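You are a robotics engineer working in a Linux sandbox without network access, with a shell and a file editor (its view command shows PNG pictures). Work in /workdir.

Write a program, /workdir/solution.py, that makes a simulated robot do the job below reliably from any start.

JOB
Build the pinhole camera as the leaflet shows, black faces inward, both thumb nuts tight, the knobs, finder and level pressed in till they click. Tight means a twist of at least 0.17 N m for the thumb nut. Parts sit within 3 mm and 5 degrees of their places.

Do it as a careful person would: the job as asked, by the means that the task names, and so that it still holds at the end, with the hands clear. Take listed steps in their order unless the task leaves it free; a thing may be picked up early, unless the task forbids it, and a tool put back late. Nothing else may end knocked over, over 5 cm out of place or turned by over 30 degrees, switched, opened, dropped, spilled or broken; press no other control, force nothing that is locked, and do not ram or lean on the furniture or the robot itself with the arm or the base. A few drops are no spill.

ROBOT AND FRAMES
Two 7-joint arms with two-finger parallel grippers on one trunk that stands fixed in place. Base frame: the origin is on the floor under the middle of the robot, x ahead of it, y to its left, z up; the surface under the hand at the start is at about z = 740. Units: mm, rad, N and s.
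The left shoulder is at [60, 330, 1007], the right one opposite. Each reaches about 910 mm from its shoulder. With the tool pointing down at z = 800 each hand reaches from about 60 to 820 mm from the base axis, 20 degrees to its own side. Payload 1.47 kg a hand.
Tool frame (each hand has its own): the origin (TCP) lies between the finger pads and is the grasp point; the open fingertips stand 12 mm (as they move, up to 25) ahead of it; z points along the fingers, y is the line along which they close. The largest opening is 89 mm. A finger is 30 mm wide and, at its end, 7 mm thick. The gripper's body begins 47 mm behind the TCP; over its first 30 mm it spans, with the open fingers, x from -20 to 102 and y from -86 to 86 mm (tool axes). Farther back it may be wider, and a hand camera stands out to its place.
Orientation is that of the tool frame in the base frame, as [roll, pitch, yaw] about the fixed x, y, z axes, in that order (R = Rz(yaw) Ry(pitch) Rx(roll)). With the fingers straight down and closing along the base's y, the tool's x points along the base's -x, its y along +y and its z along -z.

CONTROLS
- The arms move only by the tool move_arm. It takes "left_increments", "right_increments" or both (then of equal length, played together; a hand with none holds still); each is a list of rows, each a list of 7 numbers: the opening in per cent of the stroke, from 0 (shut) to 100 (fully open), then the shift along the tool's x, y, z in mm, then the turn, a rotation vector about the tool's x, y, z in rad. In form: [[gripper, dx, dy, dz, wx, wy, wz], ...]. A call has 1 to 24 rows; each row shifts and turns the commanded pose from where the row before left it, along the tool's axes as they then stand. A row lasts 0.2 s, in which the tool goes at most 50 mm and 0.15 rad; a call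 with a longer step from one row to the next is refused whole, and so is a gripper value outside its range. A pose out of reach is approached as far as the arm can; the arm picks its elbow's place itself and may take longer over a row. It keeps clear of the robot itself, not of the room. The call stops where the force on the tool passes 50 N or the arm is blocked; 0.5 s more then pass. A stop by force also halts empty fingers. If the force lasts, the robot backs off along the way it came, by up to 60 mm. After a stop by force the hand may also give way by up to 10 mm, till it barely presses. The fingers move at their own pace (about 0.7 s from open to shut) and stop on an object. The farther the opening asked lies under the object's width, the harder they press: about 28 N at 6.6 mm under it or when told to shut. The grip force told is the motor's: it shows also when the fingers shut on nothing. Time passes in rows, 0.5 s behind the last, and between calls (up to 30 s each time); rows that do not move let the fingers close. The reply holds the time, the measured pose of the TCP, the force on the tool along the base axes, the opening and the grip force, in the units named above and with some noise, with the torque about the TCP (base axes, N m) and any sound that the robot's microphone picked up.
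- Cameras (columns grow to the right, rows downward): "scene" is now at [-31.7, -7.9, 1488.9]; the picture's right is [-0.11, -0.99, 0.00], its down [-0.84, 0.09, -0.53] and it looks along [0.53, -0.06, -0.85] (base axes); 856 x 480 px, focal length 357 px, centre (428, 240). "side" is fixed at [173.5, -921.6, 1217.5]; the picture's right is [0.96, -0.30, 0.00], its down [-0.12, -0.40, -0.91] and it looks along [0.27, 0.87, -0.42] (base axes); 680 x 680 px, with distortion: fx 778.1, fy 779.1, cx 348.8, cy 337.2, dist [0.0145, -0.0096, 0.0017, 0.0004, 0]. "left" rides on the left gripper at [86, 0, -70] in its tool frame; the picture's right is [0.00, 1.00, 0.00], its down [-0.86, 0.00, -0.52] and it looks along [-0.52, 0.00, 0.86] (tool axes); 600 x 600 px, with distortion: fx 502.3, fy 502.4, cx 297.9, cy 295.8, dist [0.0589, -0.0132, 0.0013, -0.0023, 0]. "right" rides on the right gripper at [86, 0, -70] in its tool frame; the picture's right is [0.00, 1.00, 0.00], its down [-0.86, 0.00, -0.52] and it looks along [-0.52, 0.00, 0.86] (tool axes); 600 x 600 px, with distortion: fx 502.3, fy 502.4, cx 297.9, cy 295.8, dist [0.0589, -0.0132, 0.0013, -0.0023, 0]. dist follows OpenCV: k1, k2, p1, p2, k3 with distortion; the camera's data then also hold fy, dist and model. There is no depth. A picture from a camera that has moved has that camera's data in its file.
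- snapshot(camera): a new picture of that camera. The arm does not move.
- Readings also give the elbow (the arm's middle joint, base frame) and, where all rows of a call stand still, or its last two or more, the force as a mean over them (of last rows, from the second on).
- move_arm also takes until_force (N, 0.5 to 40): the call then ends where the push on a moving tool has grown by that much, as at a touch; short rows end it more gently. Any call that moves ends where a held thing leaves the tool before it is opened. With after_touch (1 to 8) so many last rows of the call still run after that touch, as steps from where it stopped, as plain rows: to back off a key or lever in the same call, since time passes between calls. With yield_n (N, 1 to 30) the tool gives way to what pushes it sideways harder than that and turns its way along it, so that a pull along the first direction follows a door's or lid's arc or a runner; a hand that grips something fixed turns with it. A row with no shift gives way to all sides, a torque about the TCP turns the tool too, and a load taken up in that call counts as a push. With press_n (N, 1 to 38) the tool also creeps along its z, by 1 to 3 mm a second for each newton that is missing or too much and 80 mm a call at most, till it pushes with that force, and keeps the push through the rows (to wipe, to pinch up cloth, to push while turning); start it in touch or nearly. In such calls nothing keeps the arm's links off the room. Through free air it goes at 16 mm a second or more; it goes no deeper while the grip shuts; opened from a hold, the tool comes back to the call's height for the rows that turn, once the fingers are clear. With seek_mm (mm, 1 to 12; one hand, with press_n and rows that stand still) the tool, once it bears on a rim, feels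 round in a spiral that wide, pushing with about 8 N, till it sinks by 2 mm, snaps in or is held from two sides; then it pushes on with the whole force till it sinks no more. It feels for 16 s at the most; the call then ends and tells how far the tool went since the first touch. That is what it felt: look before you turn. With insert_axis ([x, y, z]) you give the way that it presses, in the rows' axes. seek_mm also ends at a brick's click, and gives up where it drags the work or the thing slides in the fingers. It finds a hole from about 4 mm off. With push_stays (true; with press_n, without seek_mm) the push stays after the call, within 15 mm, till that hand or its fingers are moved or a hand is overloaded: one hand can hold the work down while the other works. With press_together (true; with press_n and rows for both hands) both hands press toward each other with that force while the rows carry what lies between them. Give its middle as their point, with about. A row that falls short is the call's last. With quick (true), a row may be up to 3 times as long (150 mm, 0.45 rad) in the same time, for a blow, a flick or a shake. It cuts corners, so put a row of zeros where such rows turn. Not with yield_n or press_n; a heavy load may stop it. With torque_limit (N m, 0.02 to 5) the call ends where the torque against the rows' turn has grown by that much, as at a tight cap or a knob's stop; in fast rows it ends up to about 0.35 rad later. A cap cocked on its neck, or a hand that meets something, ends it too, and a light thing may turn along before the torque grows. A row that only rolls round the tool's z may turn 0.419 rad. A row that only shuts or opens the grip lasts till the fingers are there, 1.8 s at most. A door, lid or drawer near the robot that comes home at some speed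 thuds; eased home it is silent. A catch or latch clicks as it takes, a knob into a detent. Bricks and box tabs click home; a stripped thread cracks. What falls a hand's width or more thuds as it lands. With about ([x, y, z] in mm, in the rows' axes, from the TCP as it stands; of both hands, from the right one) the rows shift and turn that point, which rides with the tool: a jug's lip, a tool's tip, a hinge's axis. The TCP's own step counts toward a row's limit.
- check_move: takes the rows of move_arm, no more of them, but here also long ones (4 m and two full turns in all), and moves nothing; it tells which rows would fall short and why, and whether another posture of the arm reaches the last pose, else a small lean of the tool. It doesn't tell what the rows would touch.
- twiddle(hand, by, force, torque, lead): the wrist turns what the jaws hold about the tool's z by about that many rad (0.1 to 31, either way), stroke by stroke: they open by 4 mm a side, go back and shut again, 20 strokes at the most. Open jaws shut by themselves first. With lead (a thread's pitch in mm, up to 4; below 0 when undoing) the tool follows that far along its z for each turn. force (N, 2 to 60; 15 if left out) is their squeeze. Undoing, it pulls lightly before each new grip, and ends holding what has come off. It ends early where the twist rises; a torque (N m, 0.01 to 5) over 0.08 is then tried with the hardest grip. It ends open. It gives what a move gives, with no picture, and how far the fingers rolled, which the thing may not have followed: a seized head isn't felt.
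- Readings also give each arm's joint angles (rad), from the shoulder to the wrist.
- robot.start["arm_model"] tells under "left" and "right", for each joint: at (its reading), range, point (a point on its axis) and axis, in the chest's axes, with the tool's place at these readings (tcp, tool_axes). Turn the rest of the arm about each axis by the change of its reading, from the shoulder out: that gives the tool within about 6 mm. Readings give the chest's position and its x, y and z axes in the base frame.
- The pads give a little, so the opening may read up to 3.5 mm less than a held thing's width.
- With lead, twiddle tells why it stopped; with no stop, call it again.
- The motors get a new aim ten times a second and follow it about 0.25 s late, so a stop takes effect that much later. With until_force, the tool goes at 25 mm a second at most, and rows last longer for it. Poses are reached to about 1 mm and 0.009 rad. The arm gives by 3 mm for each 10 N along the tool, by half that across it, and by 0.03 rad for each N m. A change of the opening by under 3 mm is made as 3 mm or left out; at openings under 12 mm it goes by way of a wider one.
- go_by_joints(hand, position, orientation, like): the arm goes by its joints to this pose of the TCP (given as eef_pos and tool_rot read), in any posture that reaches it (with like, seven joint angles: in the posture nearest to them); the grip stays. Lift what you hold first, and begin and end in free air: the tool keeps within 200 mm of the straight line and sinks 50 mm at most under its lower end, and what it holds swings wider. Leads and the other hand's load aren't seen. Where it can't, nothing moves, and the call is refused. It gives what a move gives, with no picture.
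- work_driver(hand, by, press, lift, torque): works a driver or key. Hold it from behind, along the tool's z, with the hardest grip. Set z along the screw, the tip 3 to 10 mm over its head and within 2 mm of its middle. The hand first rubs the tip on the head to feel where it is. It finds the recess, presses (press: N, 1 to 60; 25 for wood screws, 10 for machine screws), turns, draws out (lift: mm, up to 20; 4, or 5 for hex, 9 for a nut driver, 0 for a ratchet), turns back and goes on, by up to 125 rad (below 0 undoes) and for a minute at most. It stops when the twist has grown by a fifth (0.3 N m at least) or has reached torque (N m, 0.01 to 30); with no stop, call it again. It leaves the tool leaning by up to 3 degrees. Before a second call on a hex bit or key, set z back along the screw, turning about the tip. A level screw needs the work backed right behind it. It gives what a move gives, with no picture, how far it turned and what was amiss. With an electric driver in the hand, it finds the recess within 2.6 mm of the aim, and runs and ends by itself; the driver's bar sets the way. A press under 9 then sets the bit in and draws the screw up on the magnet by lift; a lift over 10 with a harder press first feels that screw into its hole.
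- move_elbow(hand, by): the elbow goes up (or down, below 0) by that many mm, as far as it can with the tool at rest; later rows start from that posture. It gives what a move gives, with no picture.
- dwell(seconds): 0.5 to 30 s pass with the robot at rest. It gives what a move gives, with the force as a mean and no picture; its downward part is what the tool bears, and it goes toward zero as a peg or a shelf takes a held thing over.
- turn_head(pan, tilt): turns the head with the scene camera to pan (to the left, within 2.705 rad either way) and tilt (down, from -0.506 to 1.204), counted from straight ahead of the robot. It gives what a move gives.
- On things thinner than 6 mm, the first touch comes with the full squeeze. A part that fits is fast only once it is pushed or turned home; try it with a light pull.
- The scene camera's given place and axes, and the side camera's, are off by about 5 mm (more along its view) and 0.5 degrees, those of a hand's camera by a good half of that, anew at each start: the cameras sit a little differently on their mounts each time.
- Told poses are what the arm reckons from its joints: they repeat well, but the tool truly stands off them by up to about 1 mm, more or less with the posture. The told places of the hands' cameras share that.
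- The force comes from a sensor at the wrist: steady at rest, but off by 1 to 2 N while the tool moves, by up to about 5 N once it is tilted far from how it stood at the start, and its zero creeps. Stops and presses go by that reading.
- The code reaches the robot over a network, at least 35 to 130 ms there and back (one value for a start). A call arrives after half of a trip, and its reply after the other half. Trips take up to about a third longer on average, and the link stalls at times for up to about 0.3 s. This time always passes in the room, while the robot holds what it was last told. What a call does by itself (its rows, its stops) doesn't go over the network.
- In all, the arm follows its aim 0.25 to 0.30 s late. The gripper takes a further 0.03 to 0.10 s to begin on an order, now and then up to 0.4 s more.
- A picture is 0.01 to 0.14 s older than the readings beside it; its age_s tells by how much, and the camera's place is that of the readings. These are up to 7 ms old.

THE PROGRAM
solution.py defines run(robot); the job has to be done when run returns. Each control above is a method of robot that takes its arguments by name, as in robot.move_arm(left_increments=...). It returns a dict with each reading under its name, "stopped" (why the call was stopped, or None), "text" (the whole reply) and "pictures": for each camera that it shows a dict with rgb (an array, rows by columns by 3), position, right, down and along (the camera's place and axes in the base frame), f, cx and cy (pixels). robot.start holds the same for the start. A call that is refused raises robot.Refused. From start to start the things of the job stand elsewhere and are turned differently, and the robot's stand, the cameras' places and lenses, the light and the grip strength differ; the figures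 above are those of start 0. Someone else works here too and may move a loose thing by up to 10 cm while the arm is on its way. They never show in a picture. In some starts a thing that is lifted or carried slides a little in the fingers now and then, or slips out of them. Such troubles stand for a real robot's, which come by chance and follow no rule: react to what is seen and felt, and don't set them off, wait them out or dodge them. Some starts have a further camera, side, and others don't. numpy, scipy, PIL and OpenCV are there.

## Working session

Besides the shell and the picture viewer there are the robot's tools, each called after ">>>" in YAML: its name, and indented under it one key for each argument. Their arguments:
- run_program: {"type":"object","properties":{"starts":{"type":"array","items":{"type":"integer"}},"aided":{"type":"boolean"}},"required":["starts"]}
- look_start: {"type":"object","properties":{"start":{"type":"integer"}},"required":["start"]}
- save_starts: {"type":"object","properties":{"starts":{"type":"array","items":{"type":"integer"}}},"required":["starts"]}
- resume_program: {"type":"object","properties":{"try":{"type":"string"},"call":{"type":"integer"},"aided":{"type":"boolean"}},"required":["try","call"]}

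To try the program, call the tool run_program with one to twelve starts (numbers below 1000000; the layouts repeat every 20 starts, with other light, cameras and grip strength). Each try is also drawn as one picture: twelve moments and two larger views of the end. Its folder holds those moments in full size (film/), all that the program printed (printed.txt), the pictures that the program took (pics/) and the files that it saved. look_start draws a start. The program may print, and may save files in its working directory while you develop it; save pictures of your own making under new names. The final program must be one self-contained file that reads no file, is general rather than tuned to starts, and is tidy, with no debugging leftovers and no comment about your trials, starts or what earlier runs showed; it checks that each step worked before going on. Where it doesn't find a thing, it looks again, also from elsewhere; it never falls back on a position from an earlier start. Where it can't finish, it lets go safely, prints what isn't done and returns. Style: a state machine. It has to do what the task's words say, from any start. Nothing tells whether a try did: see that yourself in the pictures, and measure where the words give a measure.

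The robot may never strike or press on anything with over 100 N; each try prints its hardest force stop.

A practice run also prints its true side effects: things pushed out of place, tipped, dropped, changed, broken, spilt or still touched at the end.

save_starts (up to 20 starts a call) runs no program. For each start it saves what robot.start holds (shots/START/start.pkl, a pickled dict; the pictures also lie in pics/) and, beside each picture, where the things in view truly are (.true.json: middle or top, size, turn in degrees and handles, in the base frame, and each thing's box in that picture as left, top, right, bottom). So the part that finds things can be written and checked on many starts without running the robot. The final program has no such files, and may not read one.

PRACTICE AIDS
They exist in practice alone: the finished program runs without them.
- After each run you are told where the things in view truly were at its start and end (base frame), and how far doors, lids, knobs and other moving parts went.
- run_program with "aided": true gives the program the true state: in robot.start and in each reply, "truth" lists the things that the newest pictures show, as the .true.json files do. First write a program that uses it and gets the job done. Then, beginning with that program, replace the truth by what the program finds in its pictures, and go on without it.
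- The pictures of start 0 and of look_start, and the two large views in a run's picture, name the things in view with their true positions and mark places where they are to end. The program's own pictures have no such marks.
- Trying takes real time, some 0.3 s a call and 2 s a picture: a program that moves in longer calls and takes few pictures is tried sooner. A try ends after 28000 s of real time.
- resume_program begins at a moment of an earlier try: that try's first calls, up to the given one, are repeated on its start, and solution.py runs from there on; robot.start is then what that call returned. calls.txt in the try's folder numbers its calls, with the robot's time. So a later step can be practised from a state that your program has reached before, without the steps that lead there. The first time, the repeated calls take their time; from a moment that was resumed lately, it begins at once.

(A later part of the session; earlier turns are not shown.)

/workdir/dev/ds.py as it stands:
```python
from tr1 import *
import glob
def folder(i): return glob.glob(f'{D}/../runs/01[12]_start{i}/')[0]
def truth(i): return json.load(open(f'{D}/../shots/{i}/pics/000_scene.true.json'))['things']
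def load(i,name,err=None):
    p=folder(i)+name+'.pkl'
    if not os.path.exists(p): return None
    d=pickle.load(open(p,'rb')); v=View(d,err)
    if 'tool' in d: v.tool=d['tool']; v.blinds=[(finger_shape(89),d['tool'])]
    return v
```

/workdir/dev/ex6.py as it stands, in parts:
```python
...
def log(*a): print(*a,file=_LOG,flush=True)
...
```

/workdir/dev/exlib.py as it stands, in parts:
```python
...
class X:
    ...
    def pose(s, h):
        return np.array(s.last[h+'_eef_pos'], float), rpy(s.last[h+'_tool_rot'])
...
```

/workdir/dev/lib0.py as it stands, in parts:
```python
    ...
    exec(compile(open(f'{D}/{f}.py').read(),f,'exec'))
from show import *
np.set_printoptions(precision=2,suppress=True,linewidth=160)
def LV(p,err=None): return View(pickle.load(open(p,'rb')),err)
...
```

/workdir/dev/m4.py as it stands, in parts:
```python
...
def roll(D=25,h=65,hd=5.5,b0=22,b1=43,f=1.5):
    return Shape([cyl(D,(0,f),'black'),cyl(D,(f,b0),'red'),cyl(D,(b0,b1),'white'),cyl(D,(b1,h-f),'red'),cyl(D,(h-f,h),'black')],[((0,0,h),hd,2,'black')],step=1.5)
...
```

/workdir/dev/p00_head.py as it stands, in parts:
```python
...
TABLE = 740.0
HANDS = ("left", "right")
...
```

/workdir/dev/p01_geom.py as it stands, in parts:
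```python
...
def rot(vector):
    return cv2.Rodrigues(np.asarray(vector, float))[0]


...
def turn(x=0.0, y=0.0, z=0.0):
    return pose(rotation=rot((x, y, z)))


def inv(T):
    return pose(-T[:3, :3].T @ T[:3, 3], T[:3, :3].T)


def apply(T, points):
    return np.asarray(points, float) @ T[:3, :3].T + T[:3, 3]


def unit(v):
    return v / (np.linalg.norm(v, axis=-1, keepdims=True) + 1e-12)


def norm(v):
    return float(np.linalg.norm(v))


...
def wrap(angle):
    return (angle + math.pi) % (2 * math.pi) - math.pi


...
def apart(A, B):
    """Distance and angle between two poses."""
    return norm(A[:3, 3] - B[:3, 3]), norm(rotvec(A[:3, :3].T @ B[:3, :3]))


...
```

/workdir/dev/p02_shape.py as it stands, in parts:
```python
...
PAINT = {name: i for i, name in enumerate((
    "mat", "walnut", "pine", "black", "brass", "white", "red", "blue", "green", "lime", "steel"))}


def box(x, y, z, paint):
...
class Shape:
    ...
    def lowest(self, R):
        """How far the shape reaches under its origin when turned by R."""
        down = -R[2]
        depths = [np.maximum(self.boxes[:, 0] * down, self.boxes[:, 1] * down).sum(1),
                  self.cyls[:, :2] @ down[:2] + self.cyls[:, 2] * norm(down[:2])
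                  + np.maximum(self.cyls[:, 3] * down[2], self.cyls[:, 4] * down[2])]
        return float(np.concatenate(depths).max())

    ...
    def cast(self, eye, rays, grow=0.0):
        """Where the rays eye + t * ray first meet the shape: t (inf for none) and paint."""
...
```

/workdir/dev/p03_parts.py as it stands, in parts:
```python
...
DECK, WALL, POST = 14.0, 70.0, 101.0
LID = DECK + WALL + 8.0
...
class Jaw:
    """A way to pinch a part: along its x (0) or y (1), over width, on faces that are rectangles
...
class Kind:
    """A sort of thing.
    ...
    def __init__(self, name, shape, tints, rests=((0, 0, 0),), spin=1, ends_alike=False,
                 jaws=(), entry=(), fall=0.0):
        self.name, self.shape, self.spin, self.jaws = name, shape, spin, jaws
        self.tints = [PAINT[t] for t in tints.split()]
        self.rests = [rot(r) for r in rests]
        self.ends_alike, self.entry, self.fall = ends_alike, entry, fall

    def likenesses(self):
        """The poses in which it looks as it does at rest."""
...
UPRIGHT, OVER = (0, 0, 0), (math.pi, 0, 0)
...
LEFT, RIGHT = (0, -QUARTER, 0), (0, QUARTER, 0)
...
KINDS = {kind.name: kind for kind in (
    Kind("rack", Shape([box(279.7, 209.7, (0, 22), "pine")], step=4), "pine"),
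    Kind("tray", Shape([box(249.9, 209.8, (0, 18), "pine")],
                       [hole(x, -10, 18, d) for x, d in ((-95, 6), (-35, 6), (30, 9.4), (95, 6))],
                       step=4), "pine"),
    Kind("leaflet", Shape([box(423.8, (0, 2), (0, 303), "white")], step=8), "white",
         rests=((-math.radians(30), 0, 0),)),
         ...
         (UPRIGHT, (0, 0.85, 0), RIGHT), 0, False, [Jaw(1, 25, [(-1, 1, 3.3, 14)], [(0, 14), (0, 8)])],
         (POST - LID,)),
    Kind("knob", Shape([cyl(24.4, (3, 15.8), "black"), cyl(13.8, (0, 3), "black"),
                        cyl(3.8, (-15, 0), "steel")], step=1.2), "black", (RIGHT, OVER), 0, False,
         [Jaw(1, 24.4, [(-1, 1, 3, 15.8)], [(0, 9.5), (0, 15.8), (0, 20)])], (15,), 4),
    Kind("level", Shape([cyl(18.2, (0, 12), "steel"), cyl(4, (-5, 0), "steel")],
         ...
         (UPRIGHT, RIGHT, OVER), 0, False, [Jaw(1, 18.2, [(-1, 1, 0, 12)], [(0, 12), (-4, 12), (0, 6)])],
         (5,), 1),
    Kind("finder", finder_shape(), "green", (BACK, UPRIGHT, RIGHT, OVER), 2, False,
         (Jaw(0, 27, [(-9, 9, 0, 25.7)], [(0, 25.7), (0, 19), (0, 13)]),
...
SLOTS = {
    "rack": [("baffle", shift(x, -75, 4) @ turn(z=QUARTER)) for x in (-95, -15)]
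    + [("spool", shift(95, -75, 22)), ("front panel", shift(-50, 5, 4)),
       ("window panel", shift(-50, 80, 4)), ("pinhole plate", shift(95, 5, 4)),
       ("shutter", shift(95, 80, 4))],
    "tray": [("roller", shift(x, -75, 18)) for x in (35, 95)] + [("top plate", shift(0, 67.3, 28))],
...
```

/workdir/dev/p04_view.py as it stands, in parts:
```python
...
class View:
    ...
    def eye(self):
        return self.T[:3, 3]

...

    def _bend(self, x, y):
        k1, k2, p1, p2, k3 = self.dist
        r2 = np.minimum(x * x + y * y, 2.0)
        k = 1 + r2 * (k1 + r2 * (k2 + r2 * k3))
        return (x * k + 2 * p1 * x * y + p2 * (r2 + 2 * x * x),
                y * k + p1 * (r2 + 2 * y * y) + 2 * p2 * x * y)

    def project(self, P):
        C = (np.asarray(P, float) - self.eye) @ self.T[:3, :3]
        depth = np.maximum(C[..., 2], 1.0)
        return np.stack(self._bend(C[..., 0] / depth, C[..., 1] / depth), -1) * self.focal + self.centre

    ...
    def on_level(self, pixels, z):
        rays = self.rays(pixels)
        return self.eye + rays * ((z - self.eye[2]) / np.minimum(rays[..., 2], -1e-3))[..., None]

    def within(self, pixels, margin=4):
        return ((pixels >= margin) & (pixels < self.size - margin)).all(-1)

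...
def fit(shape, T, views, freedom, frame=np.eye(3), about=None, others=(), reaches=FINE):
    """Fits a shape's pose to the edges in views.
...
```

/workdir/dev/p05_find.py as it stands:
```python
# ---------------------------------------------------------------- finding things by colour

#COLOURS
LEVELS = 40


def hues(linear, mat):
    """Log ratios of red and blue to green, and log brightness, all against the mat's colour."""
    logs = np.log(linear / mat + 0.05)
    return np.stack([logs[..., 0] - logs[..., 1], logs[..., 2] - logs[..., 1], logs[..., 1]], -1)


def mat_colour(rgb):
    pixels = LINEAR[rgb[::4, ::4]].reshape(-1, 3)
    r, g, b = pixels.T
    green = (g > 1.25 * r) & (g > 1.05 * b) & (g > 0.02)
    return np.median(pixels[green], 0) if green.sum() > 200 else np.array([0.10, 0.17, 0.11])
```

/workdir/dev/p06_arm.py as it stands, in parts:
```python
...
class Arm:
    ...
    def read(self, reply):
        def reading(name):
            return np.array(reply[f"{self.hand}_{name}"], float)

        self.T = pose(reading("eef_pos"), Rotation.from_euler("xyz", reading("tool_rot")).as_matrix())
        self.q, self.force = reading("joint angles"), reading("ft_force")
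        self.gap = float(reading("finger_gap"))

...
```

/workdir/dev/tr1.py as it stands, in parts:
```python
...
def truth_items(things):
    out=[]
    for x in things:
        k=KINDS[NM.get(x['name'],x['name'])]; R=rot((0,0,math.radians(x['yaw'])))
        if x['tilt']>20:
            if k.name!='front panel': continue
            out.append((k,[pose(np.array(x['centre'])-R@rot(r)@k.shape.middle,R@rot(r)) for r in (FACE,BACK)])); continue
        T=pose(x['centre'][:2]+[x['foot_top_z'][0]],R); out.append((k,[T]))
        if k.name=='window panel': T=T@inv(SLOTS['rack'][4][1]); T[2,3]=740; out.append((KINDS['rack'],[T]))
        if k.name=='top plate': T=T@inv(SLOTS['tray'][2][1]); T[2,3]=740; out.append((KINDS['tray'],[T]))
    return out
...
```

```bash
cd /workdir/dev; cat >> p05_find.py <<'EOF'
class Reading:
    """A view read by its colours, against a backdrop of the table and the things already known."""

    def __init__(self, view, table=None, solids=()):
        self.view = view
        r, g, b = (view.rgb.astype(np.int32) * LEVELS >> 8).transpose(2, 0, 1)
        cells = (r * LEVELS + g) * LEVELS + b
        present = np.bincount(cells.ravel(), minlength=LEVELS ** 3) > 0
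        self.cells = (np.cumsum(present) - 1).astype(np.uint16)[cells]
        colours = (np.column_stack(np.unravel_index(np.flatnonzero(present), (LEVELS,) * 3)) + 0.5) / LEVELS
        features = hues(colours ** 2.2, mat_colour(view.rgb))[:, None]
        self.odds = np.zeros((len(colours), len(PAINT)), np.float32)
        for name, blobs in COLOURS.items():
            share, middle, spread = np.hsplit(np.array(blobs), (1, 4))
            density = np.exp(-0.5 * (((features - middle) / spread) ** 2).sum(2)) / spread.prod(1)
            self.odds[:, PAINT[name]] = density @ share[:, 0] / STRAY
        rows, columns = np.mgrid[0:view.size[1]:2, 0:view.size[0]:2]
        self.rays = view.rays(np.stack([columns, rows], -1)).astype(np.float32)
        self.depth = (TABLE - view.eye[2]) / np.minimum(self.rays[..., 2], -1e-3)
        self.ground = (view.eye[:2] + self.rays[..., :2] * self.depth[..., None]).astype(np.float32)
        self.paint = np.zeros(self.depth.shape, np.int8)
        for shape, T in view.blinds:
            self.cover(shape, T, VOID)
        if table is not None:
            self.keep_to(table)
        for shape, T in solids:
            self.cover(shape, T)

    def keep_to(self, table):
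        self.paint[(self.paint == PAINT["mat"]) & (margin_in(table, self.ground) < 0)] = VOID

    def cover(self, shape, T, paint=None, grow=0.0):
        """Adds a solid to the backdrop."""
        corners = apply(T, list(itertools.product(*zip(shape.lo - grow, shape.hi + grow))))
        pixels = np.clip(self.view.project(corners) / 2, -4, 1e4)
        (u0, v0), (u1, v1) = np.maximum(pixels.min(0) - 3, 0).astype(int), pixels.max(0).astype(int) + 5
        for top in range(v0, min(v1, len(self.rays)), 40):
            window = np.s_[top:min(top + 40, v1), u0:u1]
            rays = self.rays[window]
            if rays.size:
                far, paints = shape.cast(apply(inv(T), self.view.eye), rays.reshape(-1, 3) @ T[:3, :3], grow)
                far, paints = far.reshape(rays.shape[:2]), paints.reshape(rays.shape[:2])
                nearer = far < self.depth[window]
                self.depth[window][nearer] = far[nearer]
                self.paint[window][nearer] = paints[nearer] if paint is None else paint

    def _gain(self, cells, paint, behind):
        own, other = self.odds[cells, paint], self.odds[cells, behind]
        return (own - other - 0.5) / (own + other + 1)

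    def gains(self, paints):
        """At half size, how much better than the backdrop one of paints explains each pixel."""
        gain = np.max([self._gain(self.cells[::2, ::2], paint, self.paint) for paint in paints], 0)
        return np.where(self.paint == VOID, 0, gain).astype(np.float32)

    def unexplained(self):
        return (self.odds[self.cells[::2, ::2], self.paint] < 0.3) & (self.paint == PAINT["mat"])

    def score(self, shape, poses, thin=1, swell=1.0):
        """For each pose of a shape: the gain summed over its picture, and that picture's area."""
        view = self.view
        P, N, paints = (column[::thin] for column in shape.skin)
        P = shape.middle + swell * (P - shape.middle)
        local = inv(view.T) @ poses
        C = (local[:, :3, :3] @ P.T + local[:, :3, 3:]).astype(np.float32)
        eyes = -(local[:, :3, 3:].transpose(0, 2, 1) @ local[:, :3, :3])[:, 0]
        facing = (eyes @ N.T - (N * P).sum(1)) * thin * swell ** 2
        owner, point = np.nonzero((facing > 0) & (C[:, 2] > 20))
        x, y, z = C[owner, :, point].T
        pixels = np.rint(np.stack(view.bend(x / z, y / z), -1) * view.focal + view.centre).astype(int)
        inside = view.within(pixels, 0)
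        u, v = np.clip(pixels, 0, view.size - 1).T
        behind = self.paint[v // 2, u // 2]
        counts = inside & (behind != VOID) & (behind != paints[point]) & (z < self.depth[v // 2, u // 2] + 6)
        area = counts * facing[owner, point] * view.focal.prod() / z ** 3
        gain = self._gain(self.cells[v, u], paints[point], behind)
        return np.array([np.bincount(owner, weights, len(poses)) for weights in (gain * area, area)])


def margin_in(outline, points):
    """How far inside a convex outline points lie."""
    sides = unit(np.roll(outline, -1, 0) - outline)
    inward = np.column_stack([-sides[:, 1], sides[:, 0]]).astype(np.float32)
    return (points @ inward.T - (outline * inward).sum(1).astype(np.float32)).min(-1)


def table_outline(readings):
    """The convex outline of the mat that the readings show."""
    points = []
    for reading in readings:
        mat = (reading.odds[reading.cells[::2, ::2], PAINT["mat"]] > 20) & (reading.paint != VOID)
        mat = cv2.morphologyEx(mat.astype(np.uint8), cv2.MORPH_OPEN, np.ones((5, 5), np.uint8))
        points.append(reading.ground[(mat > 0) & (np.abs(reading.ground) < 1500).all(2)])
    hull = cv2.convexHull(np.vstack(points))
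    return cv2.approxPolyDP(hull, 6, True)[:, 0].astype(float)


def seeds(kind, readings, count):
    """The likeliest places for a kind's middle, by its tints."""
    found = []
    size = np.sort(kind.shape.hi - kind.shape.lo)
    level = TABLE + kind.shape.lowest(kind.rests[0]) + kind.rests[0][2] @ kind.shape.middle
    for reading in readings:
        scale = reading.view.focal[0] / 2 / np.median(reading.depth)
        sigma = max(0.8, 0.2 * math.sqrt(size[1] * size[2]) * scale)
        small = min(1.0, 3 / sigma)
        gain = cv2.resize(np.maximum(reading.gains(kind.tints), -0.15), None, fx=small, fy=small,
                          interpolation=cv2.INTER_AREA)
        gain = cv2.GaussianBlur(gain, (0, 0), sigma * small)
        wide = int(3 * sigma * small) | 1
        rows, columns = np.nonzero((gain >= cv2.dilate(gain, np.ones((wide, wide), np.uint8))) & (gain > 0.04))
        places = reading.view.on_level((np.column_stack([columns, rows]) + 0.5) * 2 / small - 1, level)
        found += zip(gain[rows, columns], places)
    chosen = []
    for _, place in sorted(found, key=lambda item: -item[0]):
        if len(chosen) < count and all(norm(place - other) > 0.7 * size[1] for other in chosen):
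            chosen.append(place)
    return chosen


def total_score(shape, poses, readings, thin=1, swell=1.0):
    return sum(reading.score(shape, np.asarray(poses), thin, swell) for reading in readings)


def search(kind, readings, place, floor, rests=None, keep=4):
    """The poses at rest about a place that explain the colours best, the best first."""
    shape = kind.shape
    turns, states = [], []
    for rest in rests or kind.rests:
        on_end = abs(rest[2, 2]) > 0.99
        count = 1 if kind.spin == 0 and on_end else 16
        for k in range(count // 2 if kind.spin == 2 and on_end else count):
            turns.append(pose((0, 0, shape.lowest(rest) + rest[2] @ shape.middle), rest) @ pose(-shape.middle))
            states.append((place[0], place[1], 2 * math.pi * k / count))
    turns, states = np.array(turns), np.array(states)

    def poses(states, turns):
        T = np.tile(np.eye(4), states.shape[:-1] + (1, 1))
        T[..., 0, 0] = T[..., 1, 1] = np.cos(states[..., 2])
        T[..., 1, 0], T[..., 0, 1] = np.sin(states[..., 2]), -np.sin(states[..., 2])
        T[..., :2, 3], T[..., 2, 3] = states[..., :2], floor(states[..., :2])
        return T @ turns

    moves = np.vstack([np.zeros(3), np.eye(3), -np.eye(3)]) * (0.22 * shape.radius, 0.22 * shape.radius, 0.25)
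    for sweep in range(14):
        trials = states[:, None] + moves * 0.79 ** sweep
        gain = total_score(shape, poses(trials, turns[:, None]).reshape(-1, 4, 4), readings,
                           5 if sweep < 4 else 3 if sweep < 8 else 1)[0].reshape(len(states), -1)
        states, gain = trials[np.arange(len(states)), gain.argmax(1)], gain.max(1)
        chosen = []
        for k in np.argsort(-gain)[:max(keep, int(len(states) * 0.7) if sweep else 200)]:
            if not any((turns[k] == turns[j]).all() and abs(wrap(states[k, 2] - states[j, 2])) < 0.15
                       for j in chosen):
                chosen.append(k)
        states, turns = states[chosen], turns[chosen]
    return list(poses(states, turns))


class Find:
    """A pose for a kind, refined on the edges, with how well the pictures bear it out."""

    def __init__(self, kind, T, readings, others=(), loose=3.0):
        shape, views = kind.shape, [reading.view for reading in readings]
        lean = kind.leans if abs(T[2, 2]) < 0.99 else 0.012
        self.kind = kind
        self.T, self.support, self.samples = fit(
            shape, T, views, (loose, loose, 0.8, lean, lean, 2 * loose / shape.radius),
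            others=others, reaches=(7, 4, 3))
        self.gain, self.area = total_score(shape, [self.T], readings)[:, 0]
        gain, area = total_score(shape, [self.T], readings, swell=1.35)[:, 0]
        self.purity = self.gain / max(self.area, 30)
        self.halo = (gain - self.gain) / max(area - self.area, 30)

    @property
    def merit(self):
        return self.purity + self.support - 0.5 * max(self.halo, -0.4) - 0.2


EOF
python - <<'EOF'
s=open('p05_find.py').read()
s=s.replace("LEVELS = 40\n","LEVELS, STRAY, VOID = 64, 0.4, -1\n")
open('p05_find.py','w').write(s)
s=open('p04_view.py').read()
s=s.replace("def _bend","def bend").replace("self._bend","self.bend")
open('p04_view.py','w').write(s)
s=open('p02_shape.py').read()
s=s.replace('"lime", "steel"))}','"lime", "steel",\n    "print"))}')
open('p02_shape.py','w').write(s)
s=open('p03_parts.py').read()
s=s.replace("jaws=(), entry=(), fall=0.0):","jaws=(), entry=(), fall=0.0, leans=0.02):").replace("self.ends_alike, self.entry, self.fall = ends_alike, entry, fall","self.ends_alike, self.entry, self.fall, self.leans = ends_alike, entry, fall, leans")
s=s.replace('''(0, 303), "white")], step=8), "white",''','''(0, 303), "print")], step=8), "white",''')
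s=s.replace("(POST - LID,)),","(POST - LID,), 0, 0.2),")
s=s.replace('''"black", (RIGHT, OVER), 0, False,
         [Jaw(1, 24.4, [(-1, 1, 3, 15.8)], [(0, 9.5), (0, 15.8), (0, 20)])], (15,), 4),''','''"black",
         (RIGHT, OVER, (0, 1.05, 0)), 0, False,
         [Jaw(1, 24.4, [(-1, 1, 3, 15.8)], [(0, 9.5), (0, 15.8), (0, 20)])], (15,), 4, 0.2),''')
s=s.replace("(5,), 1),\n    Kind(\"finder\"","(5,), 1, 0.2),\n    Kind(\"finder\"")
open('p03_parts.py','w').write(s)
s=open('tr1.py').read()
s=s.replace("        T=pose(x['centre'][:2]+[x['foot_top_z'][0]],R);","        if k.name=='end block': R=R@rot((0,0,math.pi))\n        T=pose(x['centre'][:2]+[x['foot_top_z'][0]],R);")
open('tr1.py','w').write(s)
s=open('lib0.py').read()
s=s.replace("from show import *","from show import *\nif os.path.exists(f'{D}/colours.py'): exec(open(f'{D}/colours.py').read())")
open('lib0.py','w').write(s)
EOF
cat > gmm.py <<'EOF'
import numpy as np,pickle,sys
rng=np.random.default_rng(0)
def em(X,k,floor=(.035,.04,.2),trim=.02):
    best=None
    for rep in range(3):
        mu=X[rng.choice(len(X),k)]; sd=np.tile(X.std(0),(k,1)); w=np.ones(k)/k
        for it in range(60):
            d=w*np.exp(-.5*(((X[:,None]-mu)/sd)**2).sum(2))/sd.prod(1); tot=d.sum(1,keepdims=True)+trim
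            r=d/tot; n=r.sum(0)+1e-6; mu=(r.T@X)/n[:,None]
            sd=np.sqrt(np.maximum((r.T@X**2)/n[:,None]-mu**2,0)+np.array(floor)**2); w=n/n.sum()
        ll=np.log(tot).mean()
        if best is None or ll>best[0]: best=(ll,np.c_[w,mu,sd*1.1])
    return best[1][np.argsort(-best[1][:,0])]
S=pickle.load(open('samples.pkl','rb'))
K={'mat':3,'walnut':3,'pine':3,'black':3,'brass':4,'white':2,'red':1,'blue':2,'green':3,'lime':2,'steel':3,'print':5}
G={'green':[[1,-.45,-.1,-1.0,.25,.15,.6]],'lime':[[1,.15,-.8,.6,.2,.4,.5]],'print':[[.6,.5,.2,.5,.1,.12,.5],[.4,.7,0,-.8,.4,.4,.9]]}
out='COLOURS = {\n'
for p,k in K.items():
    parts=[v[rng.permutation(len(v))[:(8000 if p=='mat' else 2500)]] for (n,q),v in S.items() if q==p]
    if parts: g=em(np.vstack(parts),k,trim=.3 if p=='mat' else .03)
    else: g=np.array(G[p])
    if p=='black' and ('knob','black') not in S: g=np.vstack([g*[.7,1,1,1,1,1,1],[.3,.3,.22,-1.7,.1,.12,.5]])
    rows=['('+', '.join(f'{x:.2f}' for x in r)+')' for r in g]
    pre=f'    "{p}": ['; out+=pre+(',\n'+' '*len(pre)).join(rows)+'],\n'
out+='}\n'
open('colours.py','w').write('# Each paint as blobs in hues(): its share, then the three middles and the three spreads.\n'+out); print(out)
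EOF
export OMP_NUM_THREADS=1; python c3.py | grep block; python gmm.py
```

```text
('end block', 'black') 11282 [-0.    0.09  0.24] [-0.02  0.05  0.18] [-2.97 -2.79 -2.46]
('end block', 'walnut') 33724 [0.4  0.89 1.16] [-0.47 -0.29  0.01] [-2.7  -1.52 -0.38]
COLOURS = {
    "mat": [(0.79, 0.01, 0.01, 0.03, 0.06, 0.06, 0.36),
            (0.18, 0.01, -0.01, -0.14, 0.06, 0.06, 0.46),
            (0.03, 0.02, -0.06, -1.08, 0.07, 0.07, 0.50)],
    "walnut": [(0.48, 1.06, -0.19, -0.93, 0.08, 0.12, 0.36),
               (0.28, 0.88, 0.08, -0.36, 0.08, 0.09, 0.34),
               (0.25, 0.82, -0.34, -1.86, 0.22, 0.12, 0.49)],
    "pine": [(0.45, 0.79, -0.23, 0.58, 0.06, 0.08, 0.35),
             (0.44, 0.87, -0.35, -0.14, 0.07, 0.08, 0.46),
             (0.11, 0.70, -0.39, -1.19, 0.11, 0.10, 0.51)],
    "black": [(0.28, 0.12, 0.04, -2.80, 0.09, 0.08, 0.26),
              (0.22, 0.23, 0.17, -2.50, 0.08, 0.08, 0.28),
              (0.20, 0.31, 0.23, -2.32, 0.08, 0.07, 0.30),
              (0.30, 0.30, 0.22, -1.70, 0.10, 0.12, 0.50)],
    "brass": [(0.35, 0.98, -1.42, -1.06, 0.36, 0.24, 0.41),
              (0.30, 1.08, -0.83, -1.30, 0.15, 0.23, 0.82),
              (0.26, 0.99, -1.48, -0.02, 0.09, 0.18, 0.78),
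              (0.08, 0.62, -0.29, -2.64, 0.30, 0.19, 0.31)],
    "white": [(0.62, 0.51, 0.18, 0.49, 0.06, 0.09, 0.51),
              (0.38, 0.49, 0.01, -0.35, 0.14, 0.09, 0.49)],
    "red": [(1.00, 2.16, -0.24, -2.12, 0.30, 0.09, 0.39)],
    "blue": [(0.56, 0.38, 0.72, -1.14, 0.22, 0.23, 0.53),
             (0.44, -0.21, 1.26, -0.77, 0.23, 0.17, 0.60)],
    "green": [(1.00, -0.45, -0.10, -1.00, 0.25, 0.15, 0.60)],
    "lime": [(1.00, 0.15, -0.80, 0.60, 0.20, 0.40, 0.50)],
    "steel": [(0.41, 0.43, 0.32, -1.18, 0.08, 0.09, 0.85),
              (0.35, 0.51, -0.11, -1.28, 0.31, 0.13, 0.83),
              (0.24, 0.84, -0.30, -0.24, 0.07, 0.07, 0.31)],
    "print": [(0.60, 0.50, 0.20, 0.50, 0.10, 0.12, 0.50),
              (0.40, 0.70, 0.00, -0.80, 0.40, 0.40, 0.90)],
}
```

```bash
cd /workdir/dev; sed -i "s/for (n,q),v in S.items() if q==p\]/for (n,q),v in S.items() if q==p and (n,q)!=('base','brass')]/" gmm.py; python gmm.py >/dev/null
cat > d1.py <<'EOF'
from ds import *
import sys,time
M=pickle.load(open('mounts.pkl','rb'))
def process(i,verbose=True):
    t0=time.time()
    views=[load(i,f'{h}_{n}',M[i,h]) for h in HANDS for n in('s0','s1')]
    head=Reading(load(i,'scene')); rs=[Reading(v) for v in views]
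    table=table_outline(rs+[head])
    for r in rs+[head]: r.keep_to(table)
    things=[]
    def floor(xy):
        z=np.full(xy.shape[:-1],TABLE)
        for k,T in things:
            if k.name in('rack','tray'):
                inside=(np.abs((xy-T[:2,3])@T[:2,:2])<k.shape.hi[:2]).all(-1); z[inside]+=k.shape.hi[2]
        return z
    def add(k,T):
        things.append((k,T))
        for r in rs+[head]: r.cover(k.shape,T,grow=1.0)
    tr=truth_items(truth(i)); rows=[]
    for name,n in (('leaflet',1),('rack',1),('tray',1),('base',1),('front panel',1),('end block',2),('film roll',1),('finder',1),('level',1),('thumb nut',2),('knob',2)):
        k=KINDS[name]; t=time.time(); use=rs+[head] if name=='leaflet' else rs
        cands=[]
        for p in seeds(k,use,n+2):
            seen=[r for r in use if r.view.within(r.view.project(p),-30 if name!='leaflet' else -300)]
            fs=[Find(k,T,seen,[(a.shape,b) for a,b in things if norm(b[:2,3]-T[:2,3])<a.shape.radius+k.shape.radius+60]) for T in search(k,seen,p,floor,keep=3)]
            top=max(f.area for f in fs)
            cands.append(max(fs,key=lambda f:f.gain/max(top,1)+f.support))
        cands.sort(key=lambda f:-f.merit); uniq=[]
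        for f in cands:
            if all(norm(apply(f.T,k.shape.middle)-apply(g.T,k.shape.middle))>k.shape.radius for g in uniq): uniq.append(f)
        for j,f in enumerate(uniq):
            e=[(apart(f.T@Lk@pose(k.shape.middle),T@pose(k.shape.middle))) for kk,Ts in tr if kk is k for T in Ts for Lk in k.likenesses()]
            e=min(e,key=lambda x:x[0]+10*x[1]) if e else (np.nan,np.nan)
            rows.append((i,name,j<n,f.merit,f.purity,f.support,f.halo,f.area,e[0],math.degrees(e[1]),*apply(f.T,k.shape.middle),f.T[2,2],time.time()-t))
        for f in uniq[:n]:
            add(k,f.T)
            if name in SLOTS:
                if name=='rack' or True:
                    opts=[f.T,f.T@turn(z=math.pi)]
                    sc=[sum(total_score(KINDS[s].shape,[T@S],rs)[0,0] for s,S in SLOTS[name]) for T in opts]
                    T=opts[int(np.argmax(sc))]; things[-1]=(k,T)
                for s,S in SLOTS[name]:
                    g=Find(KINDS[s],T@S,rs,[(k.shape,T)],1.0)
                    rows.append((i,'  '+s,True,g.merit,g.purity,g.support,g.halo,g.area,0,0,*g.T[:3,3],1,0))
                    if s!='front panel': add(KINDS[s],g.T)
    return things,rows,time.time()-t0
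if __name__=='__main__':
  for i in map(int,sys.argv[1:]):
    things,rows,t=process(i)
    for r in rows: print('%d %-15s %d m%.2f p%.2f s%.2f h%.2f a%5.0f e%.1f/%.0f  %.0f %.0f %.0f zz%.2f t%.1f'%r)
    print(t)
EOF
export OMP_NUM_THREADS=1; python d1.py 21
```

```text
21 leaflet         1 m1.32 p0.83 s0.50 h-0.79 a133613 enan/nan  735 146 871 zz0.85 t0.7
21 leaflet         0 m0.37 p0.19 s0.21 h-0.36 a146610 enan/nan  562 -98 871 zz0.87 t0.7
21 rack            1 m1.63 p0.88 s0.75 h-1.00 a94018 e1.6/0  510 349 751 zz1.00 t0.3
21 rack            0 m1.06 p0.55 s0.51 h-0.95 a125430 e527.1/178  455 -176 747 zz1.00 t0.3
21 rack            0 m0.45 p0.22 s0.23 h-1.10 a 5064 e428.7/137  891 543 751 zz1.00 t0.3
21   baffle        1 m1.05 p0.43 s0.63 h-0.88 a  491 e0.0/0  439 447 744 zz1.00 t0.0
21   baffle        1 m1.17 p0.55 s0.62 h-0.95 a  403 e0.0/0  436 367 744 zz1.00 t0.0
21   spool         1 m1.72 p0.96 s0.76 h-1.87 a 2400 e0.0/0  432 257 763 zz1.00 t0.0
21   front panel   1 m-0.43 p-0.82 s0.39 h-1.10 a  871 e0.0/0  517 398 745 zz1.00 t0.0
21   window panel  1 m0.11 p-0.61 s0.73 h-0.88 a   48 e0.0/0  592 396 743 zz1.00 t0.0
21   pinhole plate 1 m0.64 p0.09 s0.56 h-0.63 a  358 e0.0/0  513 254 744 zz1.00 t0.0
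21   shutter       1 m1.41 p0.78 s0.63 h-0.77 a 1783 e0.0/0  587 250 745 zz1.00 t0.0
21 tray            1 m1.53 p0.70 s0.83 h-0.88 a114351 e1.7/0  455 -174 748 zz1.00 t0.2
21 tray            0 m0.50 p0.22 s0.28 h-1.14 a 4123 e830.0/45  887 533 749 zz1.00 t0.2
21   roller        1 m0.56 p-0.09 s0.65 h-0.45 a  549 e0.0/0  380 -209 757 zz1.00 t0.0
21   roller        1 m0.65 p-0.01 s0.66 h-0.40 a  644 e0.0/0  381 -269 757 zz1.00 t0.0
21   top plate     1 m1.58 p0.95 s0.63 h-0.62 a25251 e0.0/0  523 -174 768 zz1.00 t0.0
21 base            1 m1.70 p0.91 s0.79 h-1.72 a28526 e1.9/1  465 75 789 zz1.00 t0.6
21 base            0 m0.19 p0.03 s0.16 h-0.94 a25720 e289.6/6  307 317 789 zz1.00 t0.6
21 base            0 m-0.11 p-0.28 s0.20 h-0.36 a 4267 e569.6/45  858 -338 790 zz1.00 t0.6
21 front panel     1 m1.43 p0.79 s0.64 h-1.12 a18899 e3.6/2  304 317 750 zz0.04 t0.6
21 front panel     0 m0.83 p0.46 s0.37 h-0.67 a 6183 e867.9/152  816 -386 749 zz-0.02 t0.6
21 end block       1 m1.53 p0.82 s0.71 h-1.07 a 2783 e4.5/179  278 111 772 zz0.03 t0.8
21 end block       1 m1.39 p0.79 s0.60 h-0.80 a 6833 e2.3/90  278 -221 774 zz-0.01 t0.8
21 end block       0 m0.80 p0.43 s0.36 h-0.56 a 6325 e396.0/114  667 20 773 zz-0.02 t0.8
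21 end block       0 m-0.20 p0.00 s0.00 h0.00 a    0 e514.2/81  792 165 775 zz1.00 t0.8
21 film roll       1 m1.52 p0.72 s0.80 h-1.25 a 1805 e3.4/3  351 41 770 zz1.00 t0.2
21 finder          1 m0.88 p0.65 s0.44 h0.02 a 2087 enan/nan  335 -35 755 zz1.00 t0.6
21 finder          0 m-0.20 p0.00 s0.00 h0.00 a    0 enan/nan  714 100 749 zz0.00 t0.6
21 level           1 m0.78 p0.24 s0.55 h-0.43 a  412 enan/nan  267 -40 748 zz1.00 t0.3
21 level           0 m0.15 p-0.10 s0.42 h-0.04 a  566 enan/nan  477 -318 748 zz1.00 t0.3
21 level           0 m-0.20 p0.00 s0.00 h0.00 a    0 enan/nan  747 299 748 zz1.00 t0.3
21 thumb nut       1 m1.12 p0.63 s0.48 h-0.83 a  520 e5.5/45  263 -129 752 zz0.70 t0.4
21 thumb nut       1 m0.70 p0.49 s0.57 h0.31 a  467 e848.3/74  754 560 753 zz0.28 t0.4
21 thumb nut       0 m0.68 p0.51 s0.46 h0.20 a  568 e824.1/43  758 527 752 zz0.73 t0.4
21 thumb nut       0 m0.66 p0.03 s0.63 h-0.81 a 1053 e7.0/30  482 -314 754 zz0.87 t0.4
21 knob            1 m0.81 p0.95 s0.33 h0.53 a 1090 enan/nan  785 -336 750 zz0.66 t0.4
21 knob            1 m0.77 p0.98 s0.23 h0.48 a 1282 enan/nan  781 -362 749 zz0.44 t0.4
21 knob            0 m0.64 p0.95 s0.35 h0.93 a  698 enan/nan  824 -348 749 zz0.53 t0.4
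5.923074007034302
```

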